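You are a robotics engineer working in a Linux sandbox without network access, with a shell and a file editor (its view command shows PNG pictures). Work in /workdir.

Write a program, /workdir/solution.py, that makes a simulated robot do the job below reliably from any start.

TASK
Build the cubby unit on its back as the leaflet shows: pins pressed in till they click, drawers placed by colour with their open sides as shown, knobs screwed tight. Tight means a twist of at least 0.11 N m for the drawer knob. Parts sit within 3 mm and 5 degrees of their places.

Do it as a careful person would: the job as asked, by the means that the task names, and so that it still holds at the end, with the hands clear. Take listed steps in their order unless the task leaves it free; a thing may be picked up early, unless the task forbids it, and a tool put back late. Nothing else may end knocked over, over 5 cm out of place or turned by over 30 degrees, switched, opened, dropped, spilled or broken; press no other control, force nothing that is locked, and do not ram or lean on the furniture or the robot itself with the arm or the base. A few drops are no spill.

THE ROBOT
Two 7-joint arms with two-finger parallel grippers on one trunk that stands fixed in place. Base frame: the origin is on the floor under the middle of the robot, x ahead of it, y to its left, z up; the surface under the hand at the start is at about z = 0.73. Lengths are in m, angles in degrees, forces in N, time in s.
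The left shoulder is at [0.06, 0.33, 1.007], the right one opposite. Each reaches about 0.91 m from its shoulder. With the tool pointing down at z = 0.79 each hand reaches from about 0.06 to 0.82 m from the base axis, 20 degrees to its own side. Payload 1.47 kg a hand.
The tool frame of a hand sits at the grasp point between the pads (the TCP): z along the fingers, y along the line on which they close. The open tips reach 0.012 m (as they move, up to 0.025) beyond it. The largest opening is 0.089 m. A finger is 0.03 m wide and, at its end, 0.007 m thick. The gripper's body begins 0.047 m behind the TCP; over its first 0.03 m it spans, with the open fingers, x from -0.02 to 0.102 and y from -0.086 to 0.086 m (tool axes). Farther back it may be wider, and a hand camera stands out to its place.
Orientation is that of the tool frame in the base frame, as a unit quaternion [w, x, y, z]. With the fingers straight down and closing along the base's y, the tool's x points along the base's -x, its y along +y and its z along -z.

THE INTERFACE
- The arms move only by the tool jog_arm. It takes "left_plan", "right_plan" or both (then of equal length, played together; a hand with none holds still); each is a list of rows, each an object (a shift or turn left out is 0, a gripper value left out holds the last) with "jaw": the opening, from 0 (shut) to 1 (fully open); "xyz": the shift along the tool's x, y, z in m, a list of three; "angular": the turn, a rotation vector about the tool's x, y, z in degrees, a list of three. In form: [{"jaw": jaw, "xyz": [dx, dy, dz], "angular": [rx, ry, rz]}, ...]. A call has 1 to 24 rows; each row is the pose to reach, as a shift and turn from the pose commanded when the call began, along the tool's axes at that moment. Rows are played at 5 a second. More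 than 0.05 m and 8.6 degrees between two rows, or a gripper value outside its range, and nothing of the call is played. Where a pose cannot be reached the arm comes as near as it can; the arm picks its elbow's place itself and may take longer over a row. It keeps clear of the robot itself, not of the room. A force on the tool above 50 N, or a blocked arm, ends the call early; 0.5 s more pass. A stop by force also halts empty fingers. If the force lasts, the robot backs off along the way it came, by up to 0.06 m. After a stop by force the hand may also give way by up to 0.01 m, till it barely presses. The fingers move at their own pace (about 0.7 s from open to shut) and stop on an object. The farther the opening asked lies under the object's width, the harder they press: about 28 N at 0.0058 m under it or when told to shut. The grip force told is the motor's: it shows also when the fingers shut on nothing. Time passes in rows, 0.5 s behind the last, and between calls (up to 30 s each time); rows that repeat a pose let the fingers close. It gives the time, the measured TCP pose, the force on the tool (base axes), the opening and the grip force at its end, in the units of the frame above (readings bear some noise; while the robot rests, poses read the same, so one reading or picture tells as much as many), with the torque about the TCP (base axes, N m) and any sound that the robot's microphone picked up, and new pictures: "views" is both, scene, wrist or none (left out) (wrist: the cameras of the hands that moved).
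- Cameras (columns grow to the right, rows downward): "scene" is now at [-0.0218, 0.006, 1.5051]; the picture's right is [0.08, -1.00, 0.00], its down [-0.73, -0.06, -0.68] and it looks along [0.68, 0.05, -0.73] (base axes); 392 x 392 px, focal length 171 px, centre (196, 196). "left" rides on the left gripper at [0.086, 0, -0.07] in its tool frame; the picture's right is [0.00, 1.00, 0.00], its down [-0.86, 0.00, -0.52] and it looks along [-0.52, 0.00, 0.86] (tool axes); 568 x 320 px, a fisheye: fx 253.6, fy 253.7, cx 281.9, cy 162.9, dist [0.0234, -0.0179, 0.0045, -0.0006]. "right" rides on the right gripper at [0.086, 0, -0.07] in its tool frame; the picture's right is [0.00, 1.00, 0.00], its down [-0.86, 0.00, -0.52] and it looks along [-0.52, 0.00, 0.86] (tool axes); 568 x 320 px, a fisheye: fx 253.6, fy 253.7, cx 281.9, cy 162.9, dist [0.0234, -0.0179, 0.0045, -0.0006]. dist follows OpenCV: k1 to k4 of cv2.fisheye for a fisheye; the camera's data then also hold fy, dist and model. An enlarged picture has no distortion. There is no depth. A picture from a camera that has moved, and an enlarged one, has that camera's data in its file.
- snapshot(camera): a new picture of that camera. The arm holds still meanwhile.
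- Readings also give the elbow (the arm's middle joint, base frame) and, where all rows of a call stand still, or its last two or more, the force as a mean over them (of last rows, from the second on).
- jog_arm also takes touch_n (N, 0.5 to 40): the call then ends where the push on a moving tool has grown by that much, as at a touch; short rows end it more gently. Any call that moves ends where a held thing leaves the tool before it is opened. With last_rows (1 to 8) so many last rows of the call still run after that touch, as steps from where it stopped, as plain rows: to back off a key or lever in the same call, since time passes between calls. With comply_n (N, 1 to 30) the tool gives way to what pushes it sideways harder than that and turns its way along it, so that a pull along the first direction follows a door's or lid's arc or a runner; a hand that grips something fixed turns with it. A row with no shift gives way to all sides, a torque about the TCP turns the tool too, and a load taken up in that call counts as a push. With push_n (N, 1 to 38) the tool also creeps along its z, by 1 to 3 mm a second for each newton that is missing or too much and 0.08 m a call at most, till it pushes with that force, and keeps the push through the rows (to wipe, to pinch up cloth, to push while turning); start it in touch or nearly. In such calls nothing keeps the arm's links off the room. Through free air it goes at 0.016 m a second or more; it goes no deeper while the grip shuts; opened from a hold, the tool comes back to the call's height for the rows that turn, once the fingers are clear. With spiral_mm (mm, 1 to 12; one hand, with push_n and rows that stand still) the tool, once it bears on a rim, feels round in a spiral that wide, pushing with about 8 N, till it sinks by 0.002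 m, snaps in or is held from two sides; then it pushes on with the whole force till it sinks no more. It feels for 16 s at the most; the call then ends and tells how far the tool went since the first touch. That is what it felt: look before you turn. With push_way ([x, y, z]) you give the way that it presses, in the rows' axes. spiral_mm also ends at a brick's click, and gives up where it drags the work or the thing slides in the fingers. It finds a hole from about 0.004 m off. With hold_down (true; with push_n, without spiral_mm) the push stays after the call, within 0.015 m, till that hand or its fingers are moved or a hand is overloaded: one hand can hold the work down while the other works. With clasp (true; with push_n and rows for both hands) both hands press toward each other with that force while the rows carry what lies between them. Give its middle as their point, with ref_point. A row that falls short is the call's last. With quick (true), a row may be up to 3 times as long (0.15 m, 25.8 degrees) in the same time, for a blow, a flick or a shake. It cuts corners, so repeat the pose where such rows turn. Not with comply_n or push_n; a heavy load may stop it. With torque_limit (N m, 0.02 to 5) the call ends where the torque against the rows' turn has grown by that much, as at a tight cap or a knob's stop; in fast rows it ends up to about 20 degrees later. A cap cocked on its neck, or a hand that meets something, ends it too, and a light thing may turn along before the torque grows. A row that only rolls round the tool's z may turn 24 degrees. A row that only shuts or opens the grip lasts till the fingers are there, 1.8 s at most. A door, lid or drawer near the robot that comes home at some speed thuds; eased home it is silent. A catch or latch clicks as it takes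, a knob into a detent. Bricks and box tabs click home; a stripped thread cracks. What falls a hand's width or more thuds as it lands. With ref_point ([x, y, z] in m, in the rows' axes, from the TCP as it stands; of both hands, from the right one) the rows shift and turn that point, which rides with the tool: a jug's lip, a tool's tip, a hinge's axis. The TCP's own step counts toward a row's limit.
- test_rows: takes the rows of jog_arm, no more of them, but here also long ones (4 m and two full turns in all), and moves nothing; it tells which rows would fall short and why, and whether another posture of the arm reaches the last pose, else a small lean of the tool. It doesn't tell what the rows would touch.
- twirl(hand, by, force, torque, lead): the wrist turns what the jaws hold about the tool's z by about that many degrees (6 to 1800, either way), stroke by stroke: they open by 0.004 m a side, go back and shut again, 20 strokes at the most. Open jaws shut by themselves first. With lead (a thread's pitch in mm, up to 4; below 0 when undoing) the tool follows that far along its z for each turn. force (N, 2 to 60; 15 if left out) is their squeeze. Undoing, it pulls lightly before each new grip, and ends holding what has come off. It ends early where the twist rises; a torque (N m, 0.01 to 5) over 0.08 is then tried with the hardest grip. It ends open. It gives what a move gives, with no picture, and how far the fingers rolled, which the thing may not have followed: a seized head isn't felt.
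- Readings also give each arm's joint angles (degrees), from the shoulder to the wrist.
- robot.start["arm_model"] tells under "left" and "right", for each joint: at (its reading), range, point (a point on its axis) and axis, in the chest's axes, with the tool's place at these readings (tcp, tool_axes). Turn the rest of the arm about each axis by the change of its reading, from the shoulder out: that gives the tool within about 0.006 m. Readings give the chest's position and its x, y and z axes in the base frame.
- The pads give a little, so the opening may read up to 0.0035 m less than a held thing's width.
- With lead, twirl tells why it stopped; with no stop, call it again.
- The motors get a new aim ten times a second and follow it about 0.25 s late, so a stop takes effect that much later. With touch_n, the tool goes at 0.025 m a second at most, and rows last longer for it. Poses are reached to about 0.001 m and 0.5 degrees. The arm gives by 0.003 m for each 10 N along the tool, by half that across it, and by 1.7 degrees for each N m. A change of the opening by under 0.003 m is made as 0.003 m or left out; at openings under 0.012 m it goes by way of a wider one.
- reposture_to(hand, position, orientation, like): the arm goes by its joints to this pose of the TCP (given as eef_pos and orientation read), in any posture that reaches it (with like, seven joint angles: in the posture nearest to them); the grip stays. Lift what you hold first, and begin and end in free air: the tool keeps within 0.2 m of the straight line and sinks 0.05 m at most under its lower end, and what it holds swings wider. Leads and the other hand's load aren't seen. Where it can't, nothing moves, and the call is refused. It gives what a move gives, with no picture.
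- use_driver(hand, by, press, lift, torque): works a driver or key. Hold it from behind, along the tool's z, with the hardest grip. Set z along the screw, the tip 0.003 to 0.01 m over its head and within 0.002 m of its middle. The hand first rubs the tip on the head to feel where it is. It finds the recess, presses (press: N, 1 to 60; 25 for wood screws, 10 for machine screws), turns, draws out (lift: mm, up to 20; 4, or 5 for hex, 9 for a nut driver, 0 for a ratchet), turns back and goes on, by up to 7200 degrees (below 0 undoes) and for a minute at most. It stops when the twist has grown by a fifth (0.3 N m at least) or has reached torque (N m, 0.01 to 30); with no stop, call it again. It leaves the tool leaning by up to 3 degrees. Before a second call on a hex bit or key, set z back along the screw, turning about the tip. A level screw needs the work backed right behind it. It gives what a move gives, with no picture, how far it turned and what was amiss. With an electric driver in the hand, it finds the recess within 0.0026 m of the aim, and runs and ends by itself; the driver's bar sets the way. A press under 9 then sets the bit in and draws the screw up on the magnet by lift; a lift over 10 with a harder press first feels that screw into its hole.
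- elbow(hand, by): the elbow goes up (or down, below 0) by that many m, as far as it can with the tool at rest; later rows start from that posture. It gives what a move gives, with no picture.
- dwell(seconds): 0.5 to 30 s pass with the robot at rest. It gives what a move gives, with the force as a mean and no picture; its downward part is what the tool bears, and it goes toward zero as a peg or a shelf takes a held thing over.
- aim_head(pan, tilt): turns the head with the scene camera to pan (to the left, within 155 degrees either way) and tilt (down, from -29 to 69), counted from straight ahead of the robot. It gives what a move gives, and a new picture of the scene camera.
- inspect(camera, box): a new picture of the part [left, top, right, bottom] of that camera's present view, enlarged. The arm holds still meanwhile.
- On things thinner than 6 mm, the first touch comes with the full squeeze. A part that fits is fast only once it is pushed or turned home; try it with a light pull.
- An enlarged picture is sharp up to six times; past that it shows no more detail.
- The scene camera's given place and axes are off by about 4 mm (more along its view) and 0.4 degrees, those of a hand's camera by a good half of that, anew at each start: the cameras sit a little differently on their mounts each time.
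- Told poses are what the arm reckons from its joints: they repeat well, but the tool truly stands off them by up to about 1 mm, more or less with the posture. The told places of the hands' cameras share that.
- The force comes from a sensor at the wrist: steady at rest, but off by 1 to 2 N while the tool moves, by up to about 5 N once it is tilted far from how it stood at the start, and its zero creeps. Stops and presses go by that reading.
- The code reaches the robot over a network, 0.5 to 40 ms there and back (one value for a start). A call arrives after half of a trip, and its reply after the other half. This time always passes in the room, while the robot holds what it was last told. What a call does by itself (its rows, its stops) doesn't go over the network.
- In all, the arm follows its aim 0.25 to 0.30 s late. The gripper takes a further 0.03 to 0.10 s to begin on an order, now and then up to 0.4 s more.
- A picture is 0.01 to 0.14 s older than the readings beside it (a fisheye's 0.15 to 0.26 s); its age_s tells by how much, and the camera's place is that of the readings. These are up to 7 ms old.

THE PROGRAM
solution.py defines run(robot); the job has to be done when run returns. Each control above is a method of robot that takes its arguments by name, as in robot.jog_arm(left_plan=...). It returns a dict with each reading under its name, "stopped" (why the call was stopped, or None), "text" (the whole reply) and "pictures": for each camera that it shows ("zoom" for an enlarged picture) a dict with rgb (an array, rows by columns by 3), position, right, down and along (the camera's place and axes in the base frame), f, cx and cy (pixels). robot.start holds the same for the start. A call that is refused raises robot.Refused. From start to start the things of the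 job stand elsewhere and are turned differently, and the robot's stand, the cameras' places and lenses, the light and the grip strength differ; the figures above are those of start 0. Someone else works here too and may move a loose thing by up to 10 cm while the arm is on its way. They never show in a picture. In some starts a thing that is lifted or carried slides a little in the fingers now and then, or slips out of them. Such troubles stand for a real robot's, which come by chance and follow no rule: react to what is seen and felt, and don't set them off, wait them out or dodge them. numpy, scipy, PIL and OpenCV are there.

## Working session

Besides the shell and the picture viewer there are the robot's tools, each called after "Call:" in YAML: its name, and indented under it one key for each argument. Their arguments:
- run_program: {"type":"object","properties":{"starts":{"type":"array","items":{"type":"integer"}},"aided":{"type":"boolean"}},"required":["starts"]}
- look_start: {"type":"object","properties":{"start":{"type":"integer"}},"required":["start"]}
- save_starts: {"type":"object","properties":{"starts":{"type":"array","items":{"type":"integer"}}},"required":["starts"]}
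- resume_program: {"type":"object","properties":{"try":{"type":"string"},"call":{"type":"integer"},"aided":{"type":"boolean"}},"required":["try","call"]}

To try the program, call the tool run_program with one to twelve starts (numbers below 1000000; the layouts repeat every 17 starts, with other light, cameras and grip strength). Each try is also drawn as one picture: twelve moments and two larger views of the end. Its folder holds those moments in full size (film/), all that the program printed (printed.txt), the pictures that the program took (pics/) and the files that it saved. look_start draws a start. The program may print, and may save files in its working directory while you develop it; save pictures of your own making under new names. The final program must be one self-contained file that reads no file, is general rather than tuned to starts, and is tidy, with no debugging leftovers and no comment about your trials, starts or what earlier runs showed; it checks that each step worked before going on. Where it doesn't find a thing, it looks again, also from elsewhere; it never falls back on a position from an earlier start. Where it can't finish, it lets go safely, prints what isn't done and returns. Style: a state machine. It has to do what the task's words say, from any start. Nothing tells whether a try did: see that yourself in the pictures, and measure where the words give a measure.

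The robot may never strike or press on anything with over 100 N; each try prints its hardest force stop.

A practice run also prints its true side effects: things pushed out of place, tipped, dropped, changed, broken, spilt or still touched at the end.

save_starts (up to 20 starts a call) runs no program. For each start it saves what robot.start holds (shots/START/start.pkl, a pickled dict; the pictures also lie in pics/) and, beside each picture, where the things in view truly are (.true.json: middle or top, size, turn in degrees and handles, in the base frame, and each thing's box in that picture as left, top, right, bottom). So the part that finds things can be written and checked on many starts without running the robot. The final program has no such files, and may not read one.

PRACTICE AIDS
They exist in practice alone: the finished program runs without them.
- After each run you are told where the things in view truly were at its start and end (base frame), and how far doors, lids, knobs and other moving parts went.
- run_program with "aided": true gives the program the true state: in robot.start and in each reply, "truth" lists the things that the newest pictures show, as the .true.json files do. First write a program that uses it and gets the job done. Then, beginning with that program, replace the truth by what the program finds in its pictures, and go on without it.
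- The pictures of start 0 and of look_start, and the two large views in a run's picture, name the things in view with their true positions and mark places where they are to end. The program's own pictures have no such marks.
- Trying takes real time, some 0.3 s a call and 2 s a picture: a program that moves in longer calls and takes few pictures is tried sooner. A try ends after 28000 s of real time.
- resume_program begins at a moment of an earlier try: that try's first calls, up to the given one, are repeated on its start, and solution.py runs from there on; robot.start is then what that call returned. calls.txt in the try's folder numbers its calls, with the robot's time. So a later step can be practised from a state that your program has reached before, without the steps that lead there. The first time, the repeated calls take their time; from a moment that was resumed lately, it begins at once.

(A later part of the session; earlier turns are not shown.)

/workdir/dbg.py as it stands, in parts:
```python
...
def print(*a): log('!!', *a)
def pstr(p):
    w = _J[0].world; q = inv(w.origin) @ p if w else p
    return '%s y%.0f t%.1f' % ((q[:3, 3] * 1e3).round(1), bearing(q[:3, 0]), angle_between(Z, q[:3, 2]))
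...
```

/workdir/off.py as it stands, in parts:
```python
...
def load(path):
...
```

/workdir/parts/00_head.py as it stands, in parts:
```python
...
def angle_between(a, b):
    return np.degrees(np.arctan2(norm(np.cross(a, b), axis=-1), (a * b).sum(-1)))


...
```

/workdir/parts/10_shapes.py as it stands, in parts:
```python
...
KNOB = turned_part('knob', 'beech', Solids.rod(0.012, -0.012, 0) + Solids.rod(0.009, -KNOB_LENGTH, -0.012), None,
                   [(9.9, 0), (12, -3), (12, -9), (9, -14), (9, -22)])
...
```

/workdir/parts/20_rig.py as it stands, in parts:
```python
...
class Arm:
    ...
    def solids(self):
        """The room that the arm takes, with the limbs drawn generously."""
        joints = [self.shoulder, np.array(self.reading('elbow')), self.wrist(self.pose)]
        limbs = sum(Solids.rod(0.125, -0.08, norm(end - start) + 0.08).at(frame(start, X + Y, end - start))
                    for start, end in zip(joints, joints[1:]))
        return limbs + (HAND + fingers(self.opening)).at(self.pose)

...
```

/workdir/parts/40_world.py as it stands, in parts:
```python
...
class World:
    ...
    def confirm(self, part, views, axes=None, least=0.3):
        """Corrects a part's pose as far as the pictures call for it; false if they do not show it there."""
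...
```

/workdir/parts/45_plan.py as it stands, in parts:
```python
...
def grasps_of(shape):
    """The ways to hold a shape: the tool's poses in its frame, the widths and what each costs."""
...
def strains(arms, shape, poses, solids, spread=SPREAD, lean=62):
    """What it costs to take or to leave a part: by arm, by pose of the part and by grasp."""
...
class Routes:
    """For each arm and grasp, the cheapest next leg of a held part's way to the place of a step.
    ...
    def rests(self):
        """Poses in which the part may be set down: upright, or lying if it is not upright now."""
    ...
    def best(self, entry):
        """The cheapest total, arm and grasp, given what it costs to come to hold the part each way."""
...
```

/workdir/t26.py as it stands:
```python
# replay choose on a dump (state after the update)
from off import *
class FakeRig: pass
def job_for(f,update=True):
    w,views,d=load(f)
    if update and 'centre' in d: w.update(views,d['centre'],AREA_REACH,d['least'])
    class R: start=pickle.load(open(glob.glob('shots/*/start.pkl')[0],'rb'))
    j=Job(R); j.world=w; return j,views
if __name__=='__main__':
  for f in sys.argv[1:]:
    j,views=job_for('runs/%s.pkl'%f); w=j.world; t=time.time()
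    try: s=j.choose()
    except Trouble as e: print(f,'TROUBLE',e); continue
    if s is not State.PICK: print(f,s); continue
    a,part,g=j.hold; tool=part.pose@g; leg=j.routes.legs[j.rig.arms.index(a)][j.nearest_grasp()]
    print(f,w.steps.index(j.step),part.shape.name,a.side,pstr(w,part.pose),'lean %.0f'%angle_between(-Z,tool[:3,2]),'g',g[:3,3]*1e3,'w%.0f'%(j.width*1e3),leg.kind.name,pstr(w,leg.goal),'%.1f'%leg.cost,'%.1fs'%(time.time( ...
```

```bash
cd /workdir && f() { awk -v a=$2 -v b=$3 '$1>a && $1<b' runs/037_start$1/log.txt | grep -v "reposture\|RECOVER" | cut -c1-170; }; g() { grep -v "reposture\|RECOVER" runs/037_start$1/log.txt | grep -B$3 -A$4 -m1 "$2" | cut -c1-150; }; echo 85; g 85 "no yellow" 20 12;  echo 86; g 86 "no blue" 8 12; echo 89; g 89 "no divider" 18 8
```

```text
85
 927.3   leg FIT [ 32.  -66.7 102. ] y-90 t0.0 1.6
 927.3 FIT #646
 939.4   align [-0.1 -0.2] -0.08 aside [-0.3  0.2 -0.7] eye [-151. -382.  324.]
 939.4   confirm blue drawer [139, 140] True 0.41>0.53 d [-1.   0.4 -2. ] rot 0.1 [ 31.  -66.3 177.4] y-90 t0.1 ERR[-0.3 -0.5 -0. ] ty-90.0 tt0 [0.0, 
 948.6   align [-0.2  0.2] -0.01 aside [ 0.1  0.6 -0.8] eye [-149. -381.  324.]
 948.6   confirm blue drawer [141, 142] True 0.62>0.64 d [ 0.1 -0.2 -0.5] rot 0.2 [ 32.1 -66.9  79.5] y-90 t0.2 ERR[-0.4  0.3  0.1] ty-90.0 tt0 [0.0, 
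 948.6 STEP 14 yellow drawer right [ -12.6 -317.1   68. ] y-109 t0.0 lean 0 roll -20 g [0.  0.  8.7] w53 FIT 2.2 cpu 0.3
 948.6 PICK #662
 957.3   confirm yellow drawer [143] True 0.59>0.68 d [-0.6  0.9  0. ] rot 0.0 [ -13.2 -316.2   68. ] y-109 t0.0 ERR[-1.   0.7  0.5] ty-110.0 tt0 [0.0
 965.2   leg FIT [ 32.   0. 102.] y-90 t0.0 2.2
 965.2 FIT #673
 970.7   INJECTED DROP at [ 31.9   0.3 192.8] y-0 t179.8
 970.7 !! FIT: the right hand was stopped: dropped
 970.7 SURVEY #677
 986.3   update [144, 145, 146, 147] [ 25.  -47.9  19.9] y-0 t0.0 cpu 3 missing {'yellow drawer': 1}
 998.4   update [148, 149] [130.   0.  20.] y-0 t0.0 cpu 1 missing {'yellow drawer': 1}
1020.0   update [150, 151, 152, 153] [-100.    0.   20.] y-0 t0.0 cpu 0 missing {}
1020.0   update [150, 151, 152, 153] [-100.    0.   20.] y-0 t0.0 cpu 3 missing {}
1020.0     + yellow drawer 0.68 [30.  65.4 -8.1] y90 t179.1 
1045.1   update [154, 155, 156, 157] [ 0.  0. 60.] y-0 t0.0 cpu 1 missing {}
1045.1 !! CHOOSE: there is no yellow drawer that a hand can take
1045.1 SURVEY #725
1063.8   update [158, 159, 160, 161] [30.8 65.9 19.9] y-0 t0.0 cpu 3 missing {'yellow drawer': 1}
1081.0   update [162, 163] [130.   0.  20.] y-0 t0.0 cpu 1 missing {'yellow drawer': 1}
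1103.0   update [164, 165, 166, 167] [-100.    0.   20.] y-0 t0.0 cpu 3 missing {'yellow drawer': 1}
1123.7   update [168, 169, 170, 171] [-30. 290.  20.] y-0 t0.0 cpu 1 missing {'yellow drawer': 1}
1145.8   update [172, 173, 174, 175] [130. 300.  20.] y-0 t0.0 cpu 2 missing {'yellow drawer': 1}
1166.3   update [176, 177, 178, 179] [-170.  300.   20.] y-0 t0.0 cpu 1 missing {'yellow drawer': 1}
1187.0   update [180, 181, 182, 183] [-160. -200.   20.] y-0 t0.0 cpu 2 missing {'yellow drawer': 1}
1208.0   update [184, 185, 186, 187] [  90. -290.   20.] y-0 t0.0 cpu 0 missing {}
1208.0   update [184, 185, 186, 187] [  90. -290.   20.] y-0 t0.0 cpu 2 missing {}
1208.0     + yellow drawer 0.60 [  68.5 -241.6   13.2] y162 t90.0 ERR[-1.9 -4.9  0.2] ty162.0 tt90
1227.4   update [188, 189, 190, 191] [ 0.  0. 60.] y-0 t0.0 cpu 1 missing {}
86
 926.7   confirm blue drawer [145, 146] True 0.39>0.43 d [-0.1 -0.3 -0.7] rot 0.3 [ 32.1 -66.3 179.7] y-90 t0.6 ERR[-1.4  1.2 -1. ] ty-91.0 tt0 [0.0, 
 931.2   INJECTED DROP at [ 32.1 -67.2 165.8] y0 t179.6
 931.2 !! FIT: the right hand was stopped: dropped
 931.2 SURVEY #657
 949.4   update [147, 148, 149, 150] [ 31.8 -66.4  19.7] y0 t0.1 cpu 0 missing {}
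 949.4   update [147, 148, 149, 150] [ 31.8 -66.4  19.7] y0 t0.1 cpu 4 missing {}
 949.4     + blue drawer 0.65 [ 31.3 -65.7  80.1] y91 t0.1 ERR[-0.9  1.8  0.6] ty-90.0 tt0
 974.7   update [151, 152, 153, 154] [ 0.  0. 60.] y0 t0.1 cpu 1 missing {}
 974.7 !! CHOOSE: there is no blue drawer that a hand can take
 974.7 SURVEY #686
 997.2   update [155, 156, 157, 158] [ 30.8 -67.7  19.7] y0 t0.1 cpu 0 missing {}
 997.2   update [155, 156, 157, 158] [ 30.8 -67.7  19.7] y0 t0.1 cpu 4 missing {}
 997.2     + blue drawer 0.65 [ 31.2 -65.3  80.1] y92 t0.1 ERR[-0.9  2.2  0.6] ty-90.0 tt0
1019.2   update [159, 160, 161, 162] [ 0.  0. 60.] y0 t0.1 cpu 1 missing {}
1019.2 !! CHOOSE: there is no blue drawer that a hand can take
1019.2 SURVEY #714
1041.2   update [163, 164, 165, 166] [ 30.6 -65.8  19.7] y0 t0.1 cpu 0 missing {}
1041.2   update [163, 164, 165, 166] [ 30.6 -65.8  19.7] y0 t0.1 cpu 3 missing {}
1041.2     + blue drawer 0.65 [ 31.6 -65.4  80.1] y-89 t0.1 ERR[-0.6  2.   0.6] ty-90.0 tt0
1064.4   update [167, 168, 169, 170] [ 0.  0. 60.] y0 t0.1 cpu 1 missing {}
1064.4 FASTEN #744
89
 639.5 STEP 9 divider left [-161.4   92.6   66. ] y91 t0.0 lean 0 roll -53 g [  0.    0.  -15.1] w12 FIT 0.0 cpu 0.4
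 639.5 PICK #442
 646.2   confirm divider [103] True 0.41>0.67 d [-1.1  0.4 -0. ] rot 0.0 [-162.5   93.    65.9] y90 t0.0 ERR[ 0.5  0.3 -0.1] ty0.0 tt0
 653.5   leg FIT [ 32.  -33.3  70. ] y180 t0.0 0.0
 653.5 FIT #451
 660.4   align [-0.6 -0.9] 0.04 aside [-1.1 -1.6 -0.4] eye [  32. -346.  291.]
 660.4   confirm divider [104, 105] True 0.61>0.63 d [ 0.6  0.1 -0.8] rot 0.0 [ 32.4 -33.2 177.5] y180 t0.3 ERR[ 1.  -0.3 -0.5] ty89.0 tt0
 671.9   align [-0.2 -0.6] 0.05 aside [-0.8 -2.  -0.4] eye [  33. -346.  291.]
 671.9   confirm divider [106, 107] True 0.61>0.61 d [ 0.   0.1 -0. ] rot 0.0 [ 32.  -33.2  70. ] y0 t0.0 ERR[ 0.3 -0.8 -0.1] ty90.0 tt0
 671.9 STEP 10 divider right [-164.   -95.5   66. ] y-89 t0.0 lean 0 roll 54 g [  0.    0.  -15.1] w12 FIT 0.0 cpu 0.3
 671.9 PICK #464
 687.8   confirm divider [108] True 0.27>0.70 d [ 4.7  0.2 -0. ] rot 0.0 [-159.4  -95.3   66. ] y-90 t0.0 ERR[ 0.5  0.3 -0.1] ty0.0 tt0
 695.3   leg FIT [32.  33.3 70. ] y180 t0.0 0.0
 695.3 FIT #478
 703.1   align [0.5 1.5] -0.09 aside [ 0.6  1.1 -0.8] eye [101. 289. 266.]
 703.1   confirm divider [109, 110] True 0.57>0.57 d [ 0.5  0.1 -0.6] rot 0.1 [ 31.4  32.2 177.9] y-180 t0.6 ERR[ 0.9  0.2 -0.1] ty-90.0 tt0
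 714.9   align [-0.2  0.8] -0.01 aside [ 0.4  1.3 -1.2] eye [100. 288. 265.]
 714.9   confirm divider [111, 112] True 0.59>0.59 d [-0.1 -0.5  0.3] rot 0.2 [31.9 32.9 70.3] y-0 t0.2 ERR[0.9 1.6 0.2] ty-90.0 tt0
 714.9 !! CHOOSE: there is no divider that a hand can take
 718.0 SURVEY #493
 736.4   update [113, 114, 115, 116] [-130. -290.   20.] y0 t0.0 cpu 1 missing {}
 736.4   update [113, 114, 115, 116] [-130. -290.   20.] y0 t0.0 cpu 5 missing {}
 736.4     + divider 0.49 [-131.  -139.6   -6. ] y73 t90.0 ERR[-0.3  0.6 -0. ] ty165.0 tt90
 763.2   update [117, 118, 119, 120] [ 0.  0. 60.] y0 t0.0 cpu 1 missing {}
 763.2 STEP 11 divider left [-131.  -139.6   -6. ] y73 t90.0 lean 30 roll 43 g [  0.  -25.3  -8.9] w51 SET_DOWN 10.6 cpu 6.2
 763.2 PICK #522
 773.9   confirm divider [121] True 0.38>0.44 d [-0.7  0.7  0. ] rot 0.3 [-131.7 -139.    -6. ] y72 t90.0 ERR[-1.   1.1 -0. ] ty165.0 tt90
```

```bash
cd /workdir && cat > t41.py <<'EOF'
from t26 import *
j,views=job_for('runs/037_start90/c343.pkl'); w=j.world
w_,v_,d=load('runs/037_start90/c343.pkl'); p=w.parts[d['part']]
print(w.confirm(p,views),pstr(w,p.pose))
j.step=next(s for s in w.steps if not s.done); arms=j.rig.arms
G=grasps_of(KNOB); print(len(G.cost))
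e=strains(arms,KNOB,[p.pose],w.solids(p))[:,0]+G.cost
ok=np.isfinite(e).any(0); print(ok.sum(), sorted(set((round(angle_between(-Z,G.tool[n][:3,2])),round(G.cost[n],1)) for n in np.nonzero(ok)[0])))
r=Routes(arms,w,j.step,p); t=time.time(); print(r.best(e),time.time()-t); rests=r.rests(); print(len(rests))
c=strains(arms,KNOB,rests,r.solids); ly=rests[:,2,2]<.9
ok=np.isfinite(c[:,ly]).any((0,1)); print(sorted(set((round(angle_between(-Z,G.tool[n][:3,2])),round(G.cost[n],1)) for n in np.nonzero(ok)[0])))
_,a,n=r.best(e); leg=r.legs[a][n]; print(leg.kind,leg.cost,leg.goal is not None and pstr(w,leg.goal))
EOF
python3 t41.py; grep -h "knob.*t[6-9][0-9]\.\|knob.*t1[0-9][0-9]\." runs/0[23]*/log.txt | grep "+ knob" | cut -c1-120 | awk '!s[$NF $(NF-1)]++' | head -30
```

```text
True [-121.7 -147.1  -11.9] y-180 t180.0
1728
80 [(120, 1.5), (135, 1.5), (150, 0.0), (150, 1.5), (165, 0.0), (165, 1.5), (180, 0.0), (180, 0.7), (180, 1.5), (180, 2.2)]
(inf, 0, 0) 5.727819442749023
60
[(30, 1.5), (30, 2.2), (45, 1.5), (45, 2.2), (60, 0.0), (60, 0.7), (60, 1.5), (60, 2.2), (75, 0.0), (75, 0.7), (75, 1.5), (75, 2.2), (90, 0.0), (90, 0.7), (90, 1.5), (90, 2.2), (105, 0.0), (105, 0.7), (105, 1.5), (105, 2.2), (120, 1.5), (120, 2.2), (135, 1.5), (135, 2.2)]
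State.FIT 0.7356298698964794 [ 32.   66.7 102. ] y60 t0.0
 636.6     + knob 0.46 [ -59.  -368.3  -11.8] y-180 t180.0 
1213.7     + knob 0.44 [ -62.9 -288.2    1.1] y-133 t79.6 
1512.0     + knob 0.43 [  7.3 -67.7  80.9] y-179 t137.8 ERR[ 1.2 -0.2  0.1] ty82.0 tt141
1945.0     + knob 0.42 [  6.9 -67.6  80.4] y-178 t142.8 ERR[ 1.6 -1.3 -0.8] ty85.0 tt142
2585.4     + knob 0.50 [-123.6 -149.1  -10.7] y-180 t179.8 ERR[ 0.  -1.   1.4] ty-15.0 tt180
1616.8     + knob 0.45 [ -14.8 -229.3    3.3] y-145 t75.1 ERR[-2.  -0.9  1.4] ty-22.0 tt75
1938.3     + knob 0.48 [  -9.3 -234.8    2.6] y-147 t86.9 ERR[-1.9 -0.7  2. ] ty-58.0 tt90
2069.4     + knob 0.47 [-163.5  177.     1.6] y-176 t74.9 ERR[-1.3 -0.5  0.5] ty-79.0 tt75
  94.8     + knob 0.49 [-120.1 -270.5   -9.5] y140 t176.7 ERR[ 0.3 -0.1  2.5] ty-93.0 tt0
```

```bash
cd /workdir && ls && wc -l parts/*.py && cat build.sh && cat ed.py
```

```text
base.py
build.sh
dbg.py
dev.py
e1.py
e2.py
e3.py
e4.py
ed.py
ev.sh
ex.py
ex2.py
inhand.py
lg.sh
log.txt
m1.py
m2.py
m3.py
m4.py
m5.py
m6.py
m7.py
mkres.py
mkres2.py
mont.py
off.py
parts
parts_015
parts_bak_1850
pics
runs
shots
solution.py
start0
sum1.py
t1.py
t10.py
t11.py
t12.py
t13.py
t14.py
t15.py
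t16.py
t17.py
t18.py
t19.py
t2.py
t20.py
t21.py
t22.py
t23.py
t24.py
t25.py
t26.py
t27.py
t28.py
t29.py
t3.py
t30.py
t31.py
t32.py
t33.py
t34.py
t35.py
t36.py
t37.py
t38.py
t39.py
t4.py
t40.py
t41.py
t5.py
t6.py
t7.py
t8.py
t9.py
tmp
tools.py
vis0.py
   189 parts/00_head.py
   195 parts/10_shapes.py
   224 parts/20_rig.py
   440 parts/30_vision.py
    34 parts/35_eyes.py
   239 parts/40_world.py
   154 parts/45_plan.py
   644 parts/50_job.py
  2119 total
#!/bin/sh
# build.sh final | build.sh STOP_AT
cd /workdir; cat parts/*.py > solution.py
if [ "$1" != final ]; then cat dbg.py >> solution.py; echo "STOP_AT = ${1:-100}" >> solution.py; fi
python3 -c "import solution"
import glob
def sub(a,b,count=1):
    hits=[p for p in sorted(glob.glob('/workdir/parts/*.py'))+['/workdir/dbg.py'] if a in open(p).read()]
    assert len(hits)==1,(hits,a[:80])
    s=open(hits[0]).read(); assert count==0 or s.count(a)==count,(s.count(a),a[:80])
    open(hits[0],'w').write(s.replace(a,b))
def between(a,b,new):
    hits=[p for p in sorted(glob.glob('/workdir/parts/*.py'))+['/workdir/dbg.py'] if a in open(p).read()]
    assert len(hits)==1,(hits,a[:80])
    s=open(hits[0]).read(); i=s.index(a); j=s.index(b,i) if b else len(s)
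    open(hits[0],'w').write(s[:i]+new+s[j:])
```

```bash
cd /workdir && cat parts/00_head.py parts/10_shapes.py
```

```text
"""Builds the cubby unit on its back panel as the leaflet shows.

Poses are 4 x 4 matrices in the base frame, lengths are in m, angles in degrees.
The unit's frame lies in the middle of the back panel's upper face.
"""
import itertools
import re
from collections import Counter, namedtuple
from contextlib import suppress
from enum import Enum, auto
from functools import cache, cached_property

import cv2
import numpy as np
from numpy.linalg import inv, norm
from scipy import ndimage
from scipy.spatial.transform import Rotation

X, Y, Z = np.eye(3)


class Trouble(Exception):
    """A step did not go as it should."""


class OutOfReach(Trouble):
    """An arm cannot go the way that was planned for it."""


# ---------------------------------------------------------------- geometry

def shift(*offset):
    pose = np.eye(4)
    pose[:3, 3] = np.ravel(offset)
    return pose


def turn(axis, degrees=1.0):
    pose = np.eye(4)
    pose[:3, :3] = Rotation.from_rotvec(np.radians(degrees) * np.asarray(axis, float)).as_matrix()
    return pose


def raised(pose, height):
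    return shift(0, 0, height) @ pose


def apply(pose, points):
    return np.asarray(points) @ pose[:3, :3].T + pose[:3, 3]


def unit(vector):
    return vector / np.maximum(norm(vector, axis=-1, keepdims=True), 1e-9)


def rotvec(pose):
    return Rotation.from_matrix(pose[:3, :3]).as_rotvec(degrees=True)


def bearing(vector):
    return np.degrees(np.arctan2(vector[..., 1], vector[..., 0]))


def angle_between(a, b):
    return np.degrees(np.arctan2(norm(np.cross(a, b), axis=-1), (a * b).sum(-1)))


def wrapped(degrees):
    return (degrees + 180) % 360 - 180


def frame(origin, y_axis, z_axis):
    """The pose with this z axis whose y axis is as near to the given one as can be."""
    z_axis = unit(np.asarray(z_axis, float))
    x_axis = unit(np.cross(y_axis, z_axis))
    pose = shift(origin)
    pose[:3, :3] = np.column_stack([x_axis, np.cross(z_axis, x_axis), z_axis])
    return pose


def apart(a, b, lever=0.05):
    """How far poses differ, with a turn counted as the way that it makes at the end of the lever."""
    return norm((a - b)[..., :3, :], axis=-2) @ [lever / 2, lever / 2, lever / 2, 1]


def moved(pose, step, axes):
    """The pose after a step of shift and turn that is told in the given axes."""
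    return axes @ shift(step[:3]) @ turn(step[3:]) @ inv(axes) @ pose


class Table:
    """Arrays with one row for each item."""

    def __init__(self, *columns):
        self.columns = columns

    def __len__(self):
        return len(self.columns[0])

    def __add__(self, other):
        return type(self)(*map(np.concatenate, zip(self.columns, other.columns)))

    def __radd__(self, _):
        return self

    def __getitem__(self, which):
        return type(self)(*(column[which] for column in self.columns))


class Solids(Table):
    """A set of boxes and of cylinders round their own z axis."""

    def __init__(self, *columns):
        super().__init__(*columns)
        self.centre, self.axes, self.half, self.is_round = columns

    @classmethod
    def of(cls, *spans, is_round=False):
        """Each span is (x from, x to, y from, y to, z from, z to)."""
        spans = np.array(spans, float).reshape(-1, 3, 2)
        count = len(spans)
        return cls(spans.mean(2), np.tile(np.eye(3), (count, 1, 1)),
                   abs(spans[..., 1] - spans[..., 0]) / 2, np.full(count, is_round))

    @classmethod
    def rod(cls, radius, low, high):
        return cls.of((-radius, radius, -radius, radius, low, high), is_round=True)

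    def at(self, poses):
        """These solids at a pose, or at each of several poses."""
        poses = np.reshape(poses, (-1, 1, 4, 4))
        centres = (poses[..., :3, :3] @ self.centre[..., None])[..., 0] + poses[..., :3, 3]
        return Solids(centres.reshape(-1, 3), (poses[..., :3, :3] @ self.axes).reshape(-1, 3, 3),
                      np.tile(self.half, (len(poses), 1)), np.tile(self.is_round, len(poses)))

    def extent(self, directions):
        """How far each solid reaches from its centre along its (solids, ..., 3) directions."""
        local = abs(directions.reshape(len(self), -1, 3) @ self.axes) * self.half[:, None]
        across = np.where(self.is_round[:, None], np.hypot(local[..., 0], local[..., 1]),
                          local[..., 0] + local[..., 1])
        return (across + local[..., 2]).reshape(directions.shape[:-1])

    def bounds(self):
        extent = self.extent(np.tile(np.eye(3), (len(self), 1, 1)))
        return self.centre - extent, self.centre + extent

    def bottom(self):
        return self.bounds()[0][:, 2].min()

    def gaps(self, poses, other, sweeps=np.zeros(3), horizon=0.012):
        """At each pose, the least gap to the other solids on the way of its sweep; the horizon at most."""
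        gaps = np.full(len(poses), horizon)
        sweeps = np.broadcast_to(sweeps, (len(poses), 3))
        other_low, other_high = other.bounds()
        for first in range(0, len(poses), 200):
            own = self.at(poses[first:first + 200])
            sweep = np.repeat(sweeps[first:first + 200], len(self), 0)
            low, high = own.bounds()
            low, high = low + np.minimum(sweep, 0) - horizon, high + np.maximum(sweep, 0) + horizon
            near = np.nonzero(((low.min(0) < other_high) & (high.max(0) > other_low)).all(1))[0]
            i, j = np.nonzero(((low[:, None] < other_high[near]) & (high[:, None] > other_low[near])).all(2))
            if len(i):
                np.minimum.at(gaps, first + i // len(self), own[i].separations(other[near[j]], sweep[i]))
        return gaps

    def gap(self, other):
        return self.gaps(np.eye(4)[None], other)[0]

    def separations(self, other, sweeps):
        """The widest gap along any parting axis between each swept solid and its counterpart."""
        between = other.centre - self.centre - sweeps / 2
        own, theirs = self.axes.transpose(0, 2, 1), other.axes.transpose(0, 2, 1)
        axes = unit(np.concatenate([own, theirs, np.cross(own[:, :, None], theirs[:, None]).reshape(-1, 9, 3),
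                                    np.cross(own, sweeps[:, None]), (between * [1, 1, 0])[:, None]], 1))
        gaps = (abs(axes @ between[..., None]) - abs(axes @ sweeps[..., None]) / 2)[..., 0]
        return np.where(norm(axes, axis=2) > 0.5, gaps - self.extent(axes) - other.extent(axes), -1).max(1)

    def hide(self, eye, points, grown=-0.0004):
        """Which points lie behind or in these solids, seen from the eye."""
        sight = unit(points.mean(0) - eye)
        spread = norm(np.cross(points - eye, sight), axis=1).max()
        near = self[norm(np.cross(self.centre - eye, sight), axis=1) < spread + norm(self.half, axis=1)]
        half = near.half * np.where(near.is_round[:, None], [0.7, 0.7, 1], 1) + grown
        start = np.einsum('ni,nij->nj', eye - near.centre, near.axes)[:, None]
        way = (points - eye) @ near.axes
        way = np.where(abs(way) < 1e-9, 1e-9, way)
        first, second = (-half[:, None] - start) / way, (half[:, None] - start) / way
        enter, leave = np.minimum(first, second).max(2), np.maximum(first, second).min(2)
        return ((enter < leave) & (enter < 1) & (leave > 0)).any(0)


# ---------------------------------------------------------------- the kit

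BOARD, HEIGHT, SLOT, TENON = 0.012, 0.07, 0.0128, 0.008
KNOB_WIDTH, KNOB_LENGTH = 0.024, 0.022
TABLE_HEIGHT = 0.73
MAT_LEVEL, TABLE_LEVEL = -0.012, -0.024
COLOURS = ('wood', 'beech', 'black', 'mat', 'white', 'brass', 'red', 'yellow', 'green', 'blue')
# The finger tips reach past a grip's point by its bite. A makeshift grip serves only to put a part elsewhere.
Grip = namedtuple('Grip', 'point axis width cost bite', defaults=[0.0045])
MAKESHIFT = 12


class Marks(Table):
    """What a camera sees of a thing: points on its edges, and coloured points on its faces.

    A mark has a point, the edge's direction and the normals of the two faces that meet there,
    the radius by which the edge is eased, and a tag: EDGE, OUTLINE or the index of a colour.
    """

    EDGE, OUTLINE = -1, -2

    def __init__(self, *columns):
        super().__init__(*columns)
        self.point, self.way, self.first, self.second, self.radius, self.tag = columns

    @classmethod
    def along(cls, start, end, first, second, radius, tag, step):
        count = max(1, round(norm(end - start) / step))
        points = start + (np.arange(count)[:, None] + 0.5) / count * (end - start)
        return cls(points, *(np.repeat([value], count, 0)
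                             for value in (unit(end - start), first, second, radius, tag)))

    @classmethod
    def paint(cls, start, end, normal, colour, step):
        return cls.along(np.array(start), np.array(end), normal, normal, 0.0, COLOURS.index(colour), step)

    @classmethod
    def prism(cls, outline, low, high, wall, cap, radius=0.0, step=0.004):
        """An anticlockwise outline, drawn out along z."""
        corners = np.array([(x, y, 0) for x, y in outline])
        ends = np.roll(corners, -1, 0)
        normals = np.cross(unit(ends - corners), Z)
        marks = []
        for start, end, normal, before in zip(corners, ends, normals, np.roll(normals, 1, 0)):
            marks.append(cls.along(start + low * Z, start + high * Z, before, normal, radius, cls.EDGE, step))
            for level, side, share in ((low, -Z, 0.3), (high, Z, 0.7)):
                marks.append(cls.along(start + level * Z, end + level * Z, normal, side, radius, cls.EDGE, step))
                band, inset = (low + share * (high - low)) * Z, level * Z - 0.004 * normal
                marks.append(cls.paint(start + band, end + band, normal, wall, 4 * step))
                marks.append(cls.paint(start + inset, end + inset, side, cap, 3 * step))
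        return sum(marks)

    @classmethod
    def hole(cls, radius):
        """The rim of a hole that goes down from the origin."""
        rim = cls.along(radius * X - 1e-5 * Y, radius * X + 1e-5 * Y, Z, Z, 0.0, cls.EDGE, 1)
        return sum(rim.at(turn(Z, degrees)) for degrees in range(0, 360, 15))

    @classmethod
    def lathe(cls, profile, colour):
        """A profile of radii and heights, from the top down, turned round z."""
        points = np.array([(radius, 0, z) for radius, z in profile])
        normals = np.cross(unit(np.diff(points, axis=0)), Y)
        marks = []
        for k, (start, end, normal) in enumerate(zip(points, points[1:], normals)):
            if k and np.cross(normals[k - 1], normal) @ Y > 0:
                tag = cls.EDGE if max(abs(normals[k - 1:k + 1, 2])) > 0.99 else cls.OUTLINE
                marks.append(cls.along(start - 1e-5 * Y, start + 1e-5 * Y, normals[k - 1], normal, 0.0, tag, 1))
            if abs(start[2] - end[2]) > 0.004:
                marks.append(cls.along(start, end, *(apply(turn(Z, side), normal) for side in (-7.5, 7.5)),
                                       0.0, cls.OUTLINE, 0.002))
            if norm(end - start) > 0.005:
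                marks.append(cls.paint(start, end, normal, colour, 0.015))
        return sum(sum(marks).at(turn(Z, degrees)) for degrees in range(0, 360, 15))

    def at(self, pose):
        turned = (column @ pose[:3, :3].T for column in (self.way, self.first, self.second))
        return Marks(apply(pose, self.point), *turned, self.radius, self.tag)

    def some(self, count):
        return self[np.random.default_rng(0).permutation(len(self))[:count]]


def rectangle(half_x, half_y):
    return [(-half_x, -half_y), (half_x, -half_y), (half_x, half_y), (-half_x, half_y)]


class Shape:
    """A kind of thing. Its frame lies in the middle of its body's top.

    Its pegs go into other things, and its seats are the points of its top that take other things.
    Its flips are the motions that turn it upside down and yet leave its outline much the same;
    its clues are the marks that tell the two ways apart.
    """

    def __init__(self, name, size, body, marks, pegs=None, grips=(), turns=(0,), seats=((0, 0, 0),), flips=()):
        self.name, self.size, self.grips, self.seats, self.flips = name, np.array(size), grips, seats, flips
        self.body, self.solids = body, body + pegs if pegs else body
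        self.symmetry = [turn(Z, degrees) for degrees in turns]
        self.is_round = len(turns) > 2
        self.middle = -Z * size[2] / 2
        self.marks = marks
        self.sample, self.sketch = (marks[marks.tag < 0].some(count * (8 if self.is_round else 3))
                                    + marks[marks.tag >= 0].some(count) for count in (48, 16))
        for flip in flips:
            edges = marks.point[marks.tag < 0]
            alike = norm(apply(flip, marks.point)[:, None] - edges, axis=2).min(1) < 0.003
            self.clues = marks[(marks.tag >= 0) | ~alike | self.is_round]


def board(name, length, face, notches=(), slots=(), tenons=()):
    """A board on edge, with notches from above, slots from below and tenons."""
    def steps(level, places, width, rise):
        return [(x + side * width / 2, level + up * rise)
                for x in places for side, up in ((-1, 0), (-1, 1), (1, 1), (1, 0))]

    end, half = length / 2, BOARD / 2
    lower = steps(-HEIGHT, slots, SLOT, 0.046) + steps(-HEIGHT, tenons, 0.024, -TENON)
    outline = [(-end, -HEIGHT), *lower, (end, -HEIGHT), (end, 0), *steps(0, notches, SLOT, -0.024)[::-1], (-end, 0)]
    cuts = [-end, *(x + side * SLOT / 2 for x in notches + slots for side in (-1, 1)), end]
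    body = Solids.of((-end, end, -half, half, -0.024 if slots else -HEIGHT, -0.024 if notches else 0),
                     *((a, b, -half, half, -HEIGHT, 0) for a, b in zip(cuts[::2], cuts[1::2]) if len(cuts) > 2))
    pegs = Solids.of(*((x - 0.012, x + 0.012, -half, half, -HEIGHT - TENON, -HEIGHT) for x in tenons))
    marks = Marks.prism(outline, -half, half, 'wood', face, 0.002).at(turn(X, 90))
    seats = [(x, 0, 0) for x in slots]
    marks = sum([marks, *(Marks.hole(0.0033).at(shift(seat)) for seat in seats)])
    places = (0, -0.035, 0.035, -0.064, 0.064) if length > 0.1 else (0,)
    grips = [Grip((x, 0, z), Y, BOARD, abs(x) * 30 + cost) for x in places
             for z, cost in ((-0.036, 0), (-0.02, 1.5), (-0.007, 4), (-0.0005, 7))]
    if length > 0.1:
        across, along, width, points = Z, X, HEIGHT, [(x, 0, -HEIGHT / 2) for x in (0, -0.064, 0.064)]
    else:
        across, along, width, points = X, Z, length, [(0, 0, z) for z in (-0.012, -0.035, -0.058)]
    kinds = (0, 1, 10, 0.0045), (0, 5, 60, -0.0005), (-22, MAKESHIFT, 10, 0.012), (22, MAKESHIFT, 10, 0.012)
    grips += [Grip(point, apply(turn(along, skew), across), width, cost + abs(point[0]) * off_centre, bite)
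              for point in points for skew, cost, off_centre, bite in kinds]
    return Shape(name, (length, BOARD, HEIGHT), body, marks, pegs, grips, (0, 180), seats,
                 [shift(0, 0, -HEIGHT) @ turn(X, 180)])


def drawer(colour):
    """A drawer on its back end: the front with its stud is on top, the open side faces -y."""
    x, y = 0.0265, 0.025
    body = Marks.prism(rectangle(x, y), -0.08, -0.008, 'beech', 'beech')
    front = Marks.prism(rectangle(x - 0.008, y - 0.008), -0.008, 0, colour, colour)
    marks = (body[(body.tag < 0) | (body.first @ Y > -0.5)] + front[front.tag >= 0]
             + Marks.prism(rectangle(x, y), -0.008, 0, colour, colour))
    grips = [Grip((0, 0, -0.0095), X, 2 * x, 0)]
    grips += [Grip((0, side * 0.017, z), X, 2 * x, 1) for side in (-1, 1) for z in (-0.008, -0.072)]
    grips += [Grip((side * 0.018, 0, z), Y, 2 * y, 2) for side in (-1, 1) for z in (-0.006, -0.074)]
    return Shape(f'{colour} drawer', (2 * x, 2 * y, 0.08), Solids.of((-x, x, -y, y, -0.08, 0)), marks,
                 Solids.rod(0.003, 0, 0.009), grips)


def turned_part(name, colour, body, pegs, profile):
    """A round part that is held by its head; the profile is in mm."""
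    profile = np.array([(0, 0), *profile, (0, profile[-1][1])]) / 1000
    width = 2 * profile[:, 0].max()
    grips = [Grip((0, 0, -0.012), Y, width, 0), Grip((0, 0, -0.006), Y, width, 0.7)]
    return Shape(name, (width, width, 0.012), body, Marks.lathe(profile, colour), pegs, grips, range(0, 360, 30),
                 flips=[] if pegs else [shift(0, 0, profile[-1, 1]) @ turn(X, 180)])


def back_panel():
    x, y = 0.088, 0.125
    solids = Solids.of((-x, x, -y, y, -BOARD, 0))
    marks = Marks.prism(rectangle(x, y), -BOARD, 0, 'wood', 'wood')
    marks = marks[(marks.second @ Z > 0.5) & (np.minimum(*(abs(marks.point[:, :2]) - (x, y)).T) < -0.008)]
    mortise = Marks.prism(rectangle(0.0124, SLOT / 2), -BOARD, 0, 'wood', 'wood')
    mortise = mortise[(mortise.second @ Z > 0.5) & (mortise.tag < 0)]
    for place in (*itertools.product((-0.032, 0.032), (-0.1, -0.1 / 3, 0.1)), (0.032, 0.1 / 3)):
        marks += mortise.at(shift(*place, 0))
    around = Marks.prism(rectangle(x + 0.022, y + 0.022), -0.02, -BOARD, 'mat', 'mat', step=0.012)
    return Shape('back panel', (2 * x, 2 * y, BOARD), solids, marks + around[(around.first @ Z > 0.5)])


def block(name, size, colour, step=0.004):
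    x, y, z = size
    return Shape(name, size, Solids.of((-x / 2, x / 2, -y / 2, y / 2, -z, 0)),
                 Marks.prism(rectangle(x / 2, y / 2), -z, 0, colour, colour, step=step), turns=(0, 180))


PANEL = back_panel()
SIDE = board('side panel', 0.176, 'black', notches=(-0.064, 0, 0.064), tenons=(-0.032, 0.032))
SHELF = board('shelf board', 0.25, 'wood', slots=(-0.1, 0.1))
DIVIDER = board('divider', 0.051, 'black', tenons=(0,))
PIN = turned_part('locking pin', 'brass', Solids.rod(0.008, -0.012, 0), Solids.rod(0.003, -0.048, -0.012),
                  [(6.5, 0), (8, -1.5), (8, -10.5), (6.5, -12), (3, -12), (3, -45), (2, -48)])
KNOB = turned_part('knob', 'beech', Solids.rod(0.012, -0.012, 0) + Solids.rod(0.009, -KNOB_LENGTH, -0.012), None,
                   [(9.9, 0), (12, -3), (12, -9), (9, -14), (9, -22)])
DRAWERS = {colour: drawer(colour) for colour in ('red', 'yellow', 'green', 'blue')}
PIN_BLOCK = block('block', (0.17, 0.026, 0.026), 'beech')
LEAFLET = block('leaflet', (0.297, 0.42, 0.002), 'white', 0.01)
```

```bash
cd /workdir && cat parts/40_world.py
```

```text
# ---------------------------------------------------------------- what is where

# How a part goes in: the heights over its place at which it first meets the unit, at which it is surely
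# on its way and from which it may be let go, the force that counts as a touch, and the hand's greatest lean.
Fit = namedtuple('Fit', 'entry engaged rises force lean')
FITS = {SIDE: Fit(0.008, 0.0055, (0,), 12, 50), SHELF: Fit(0.07, 0.012, (0,), 12, 50),
        DIVIDER: Fit(0.078, 0.0055, (0,), 10, 50), PIN: Fit(0.036, 0.026, (0.014,), 7, 62),
        KNOB: Fit(0.009, 0.0078, (0,), 4, 1),
        **{shape: Fit(0.07, 0.03, (0.002, 0.008, 0.014, 0.022), 8, 35) for shape in DRAWERS.values()}}
UNIT_SLACK = np.array([0.004, 0.004, 0.00003, 0.01, 0.01, 0.5])
VIEW_SLACK = np.array([0.004, 0.004, 0.002, 0.3, 0.3, 0.5])
CELLS = [(-0.032, -0.2 / 3), (0.032, -0.2 / 3), (0.032, 0), (0.032, 0.2 / 3)]
GROUND = Solids.of((-0.6, 0.6, -0.9, 0.9, -0.1, TABLE_LEVEL), (-0.23, 0.138, -0.45, 0.45, -0.1, MAT_LEVEL))
FURNITURE = GROUND + Solids.of((-0.099, 0.099, -0.05, 0.05, MAT_LEVEL, -0.002),
                               (-0.04, 0.04, -0.136, 0.136, MAT_LEVEL, -0.002))


class Part:
    """A thing that was found, with its pose and the ways in which that pose may be off."""

    def __init__(self, shape, pose, slack):
        self.shape, self.pose, self.slack = shape, pose, slack
        self.votes = np.zeros(4)

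    @property
    def solids(self):
        return self.shape.solids.at(self.pose)

    @property
    def middle(self):
        return apply(self.pose, self.shape.middle)

    def orient(self, views, solids, may_flip=True):
        """Settles what the outline leaves open: which end is up, a drawer's open side, or a round part's spin."""
        for flip in self.shape.flips if may_flip else ():
            poses = self.pose, refine(self.shape, self.pose @ flip, views, solids, self.slack / 3)
            kept, flipped = (likeness(self.shape.clues, pose[None], views, solids + self.shape.solids.at(pose),
                                      trust=0.4 * (not self.shape.is_round))[0] for pose in poses)
            self.pose = poses[int(flipped > kept + (0.08 if self.shape.is_round else 0.15))]
        if self.shape.is_round:
            tilted = abs(self.pose[2, 2]) < 0.999
            self.pose = frame(self.pose[:3, 3], np.cross(Z, self.pose[:3, 2]) if tilted else Y, self.pose[:3, 2])
        elif self.shape in DRAWERS.values():
            turned = [self.pose @ turn(Z, 90 * k) for k in range(4)]
            votes = np.array([openness(pose, views, solids) for pose in turned])
            if votes.any():
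                votes += [4 * match(self.shape, pose, views, solids) for pose in turned] + self.votes / 2
                self.pose, self.votes = turned[votes.argmax()], np.roll(votes - votes.max(), -votes.argmax())


class Step:
    """One place on the unit, or on the part of an earlier step, and the part that has been put there."""

    def __init__(self, shape, place, on=None):
        self.shape, self.fit, self.place, self.on = shape, FITS[shape], place, on
        self.part, self.goes = None, 0
        self.tried = self.fast = self.stumped = False

    @property
    def target(self):
        if self.on is None or self.on.part is None:
            return self.place
        seats = apply(self.on.part.pose, self.on.shape.seats)
        return shift(*seats[norm(seats - self.place[:3, 3], axis=1).argmin(), :2], self.place[2, 3])

    def rise(self, part):
        """How high a part stands over this place; infinite if it is not lined up with it."""
        offset = inv(self.target) @ part.pose
        skew = (angle_between(offset[:3, 2], Z) / 2 if self.shape.is_round
                else min(norm(rotvec(offset @ symmetry)) for symmetry in self.shape.symmetry))
        lined_up = part.shape is self.shape and norm(offset[:2, 3]) < 0.0035 and skew < 4.5
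        return abs(offset[2, 3]) if lined_up else np.inf

    @property
    def done(self):
        return self.part is not None and self.fast and self.rise(self.part) < 0.0028


def leaflet_steps(origin, colours):
    """The leaflet's steps in their order, for a back panel at this pose and these colours of the cells."""
    def place(x, y, z, degrees=0):
        return origin @ shift(x, y, z) @ turn(Z, degrees)

    sides = [Step(SIDE, place(0, y, HEIGHT)) for y in (-0.1, 0.1)]
    shelves = {x: Step(SHELF, place(x, 0, HEIGHT, 90)) for x in (0.064, 0, -0.064)}
    pins = [Step(PIN, place(x, y, HEIGHT + 0.012), shelves[x]) for x in (0.064, -0.064) for y in (0.1, -0.1)]
    dividers = [Step(DIVIDER, place(x, y / 3, HEIGHT)) for x, y in ((0.032, -0.1), (0.032, 0.1), (-0.032, -0.1))]
    drawers = [Step(DRAWERS[colour], place(*cell, 0.08, -90)) for colour, cell in zip(colours, CELLS)]
    knobs = [Step(KNOB, place(*cell, 0.08 + KNOB_LENGTH), on) for cell, on in zip(CELLS, drawers)]
    return [*sides, *shelves.values(), *pins, *dividers, *drawers, *knobs]


class World:
    """What is known of the table: the unit's frame, the fixtures, the parts and the steps."""

    def __init__(self, origin):
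        self.origin, self.props = origin, []
        self.colours, self.parts, self.steps = [], [], []

    def levels(self, point):
        """The heights on which things may rest at this point."""
        over_panel = (abs(apply(inv(self.origin), point)[:2]) < PANEL.size[:2] / 2).all()
        return self.origin[2, 3] + np.array([-TENON, 0, HEIGHT] if over_panel else [TABLE_LEVEL, MAT_LEVEL])

    def solids(self, *without):
        return sum([(FURNITURE + PANEL.solids).at(self.origin), *self.props,
                    *(part.solids for part in self.parts if part not in without)])

    def obstacles(self, *without):
        """The solids, and while things are missing, the layer over the table in which they may be."""
        unknown = [Solids.of((-0.3, 0.3, -0.6, 0.6, 0, 0.085)).at(self.origin)] * bool(self.missing())
        return sum([self.solids(*without), *unknown])

    def settled(self):
        return [step.part for step in self.steps if step.done]

    def loose(self):
        placed = [step.part for step in self.steps]
        return [part for part in self.parts if part.shape in FITS and part not in placed]

    def strays(self):
        """The loose parts that lie over the back panel."""
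        panel = PANEL.solids.at(self.origin)
        return [part for part in self.loose() if part.solids.gaps(np.eye(4)[None], panel, -0.2 * Z)[0] < -0.002]

    def neighbours(self, parts):
        """The other loose parts that are close to these."""
        return [other for other in self.loose() if other not in parts
                and any(other.solids.gaps(np.eye(4)[None], part.solids, horizon=0.03)[0] < 0.02 for part in parts)]

    def free_spots(self, part, count=3):
        """Spots on the mat with room for a part, the handiest first."""
        grid = np.array([self.origin @ shift(x, y, MAT_LEVEL) for x in np.arange(-0.18, 0.1, 0.02)
                         for y in np.arange(-0.4, 0.41, 0.02)])
        radius = max(part.shape.size) / 2 if max(part.shape.size) < 0.1 else 0.05
        room = Solids.rod(radius, 0.05, 0.2).gaps(grid, self.solids(part)[len(GROUND):], -0.048 * Z, horizon=0.05)
        order = np.argsort(norm(grid[:, :2, 3] - (0.45, 0), axis=1) - 6 * room)
        spots = []
        for spot in grid[order][room[order] > 0.008]:
            if len(spots) < count and all(apart(spot, other) > 0.12 for other in spots):
                spots.append(spot)
        return spots

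    def missing(self):
        """The shapes of which fewer are known than there must be."""
        wanted = Counter([PIN_BLOCK, *(step.shape for step in self.steps)])
        return wanted - Counter(part.shape for part in self.parts)

    def forget(self, part):
        self.parts = [other for other in self.parts if other is not part]
        self.sort_out()

    def sort_out(self):
        """Finds which part stands in the place of each step."""
        for step in self.steps:
            step.part = next((part for part in self.parts if step.rise(part) < step.fit.engaged), None)

    def add_racks(self):
        """Each board that stands on the mat is flanked by the two blocks of its rack."""
        for part in self.parts:
            if part.shape.size[1] == BOARD and part.pose[2, 2] > 0.99:
                foot = part.solids.bottom() - part.pose[2, 3]
                self.props.append(Solids.of(*((-0.015, 0.015, side * 0.0065, side * 0.0185, foot, foot + 0.02)
                                              for side in (-1, 1))).at(part.pose))

    def confirm(self, part, views, axes=None, least=0.3):
        """Corrects a part's pose as far as the pictures call for it; false if they do not show it there."""
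        solids = self.solids(part)
        pose, score = locate(part.shape, part.pose, views, solids, part.slack, axes)
        if score >= least:
            may_flip, part.pose = part not in self.settled(), pose
            part.orient(views, solids, may_flip)
        return score >= least

    def align(self, views):
        """Takes the unit to stand where the first picture shows it, and brings the other pictures in line."""
        placed = self.settled()
        boards = [(PANEL, np.eye(4))] + [(part.shape, inv(self.origin) @ part.pose) for part in placed
                                         if not part.shape.is_round]
        whole = Shape('unit', PANEL.size, sum(shape.body.at(pose) for shape, pose in boards),
                      sum(shape.marks.at(pose) for shape, pose in boards))
        others = sum([GROUND.at(self.origin), *(part.solids for part in self.parts if part not in placed)])
        motion = locate(whole, self.origin, views[:1], others, UNIT_SLACK)[0] @ inv(self.origin)
        self.origin = motion @ self.origin
        for step in self.steps:
            step.place = motion @ step.place
        for part in placed:
            part.pose = motion @ part.pose
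        for view in views[1:]:
            seen = locate(whole, self.origin, [view], others, VIEW_SLACK)[0]
            view.move(self.origin @ inv(seen))

    def update(self, views, centre, reach, least):
        """Checks the parts round a point against the pictures, and finds those that are missing.

        Parts that are fast in their places are doubted only once no missing one may hide them.
        """
        settled, doubt = self.settled(), 0 if self.missing() else 0.27
        for part in [part for part in self.parts if norm((part.middle - centre)[:2]) < reach]:
            stays = part in settled and match(part.shape, part.pose, views, self.solids(part), trust=0.65) >= doubt
            if not stays and not self.confirm(part, views):
                self.forget(part)
        known, low = len(self.parts), np.array([*centre[:2] - reach, self.origin[2, 3] + TABLE_LEVEL])
        rough = list(guesses(self.missing(), views, low, low + [2 * reach, 2 * reach, 0.17]))
        for is_round in (False, True):
            for step in self.steps:
                if step.tried and step.part is None and step.shape.is_round == is_round:
                    self.consider(Part(step.shape, step.target, sliding(step.shape) / 3), views,
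                                  least * (0.8 if is_round else 1.2))
            solids = self.solids()
            found = [(merit, Part(shape, exact, slack)) for shape, pose in rough
                     if shape.is_round == is_round and self.has_room(shape, pose, 0.007 if is_round else 0.01)
                     and match(shape, pose, views, solids) > 0.6 * least
                     for merit, exact, slack in settle(shape, pose, views, solids, self.levels(pose[:3, 3]))]
            for _, part in sorted(found, key=lambda guess: -guess[0]):
                self.consider(part, views, least)
        for part in self.parts[known:]:
            part.orient(views, self.solids(part))
        self.sort_out()
        if settled and not doubt and not self.missing():
            self.update(views, centre, reach, least)

    def has_room(self, shape, pose, overlap):
        bodies = sum([PANEL.body.at(self.origin), *(part.shape.body.at(part.pose) for part in self.parts)])
        return min(shape.body.at(pose).gap(bodies), shape.solids.at(pose).gap(GROUND.at(self.origin))) > -overlap

    def consider(self, part, views, least):
        """Takes a guess for a missing part if it rests on something, shows well and has room.

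        One that shows very well may overlap more, as the parts that it leans on may have given way.
        """
        solids = self.solids()
        if part.shape in self.missing() and part.solids.gap(solids) < 0.004:
            score = match(part.shape, part.pose, views, solids)
            if (score > least and sum(view.shows(part.middle) for view in views) > 1
                    and self.has_room(part.shape, part.pose, np.interp(score, [0.4, 0.5], [0.004, 0.009]))):
                self.parts.append(part)
```

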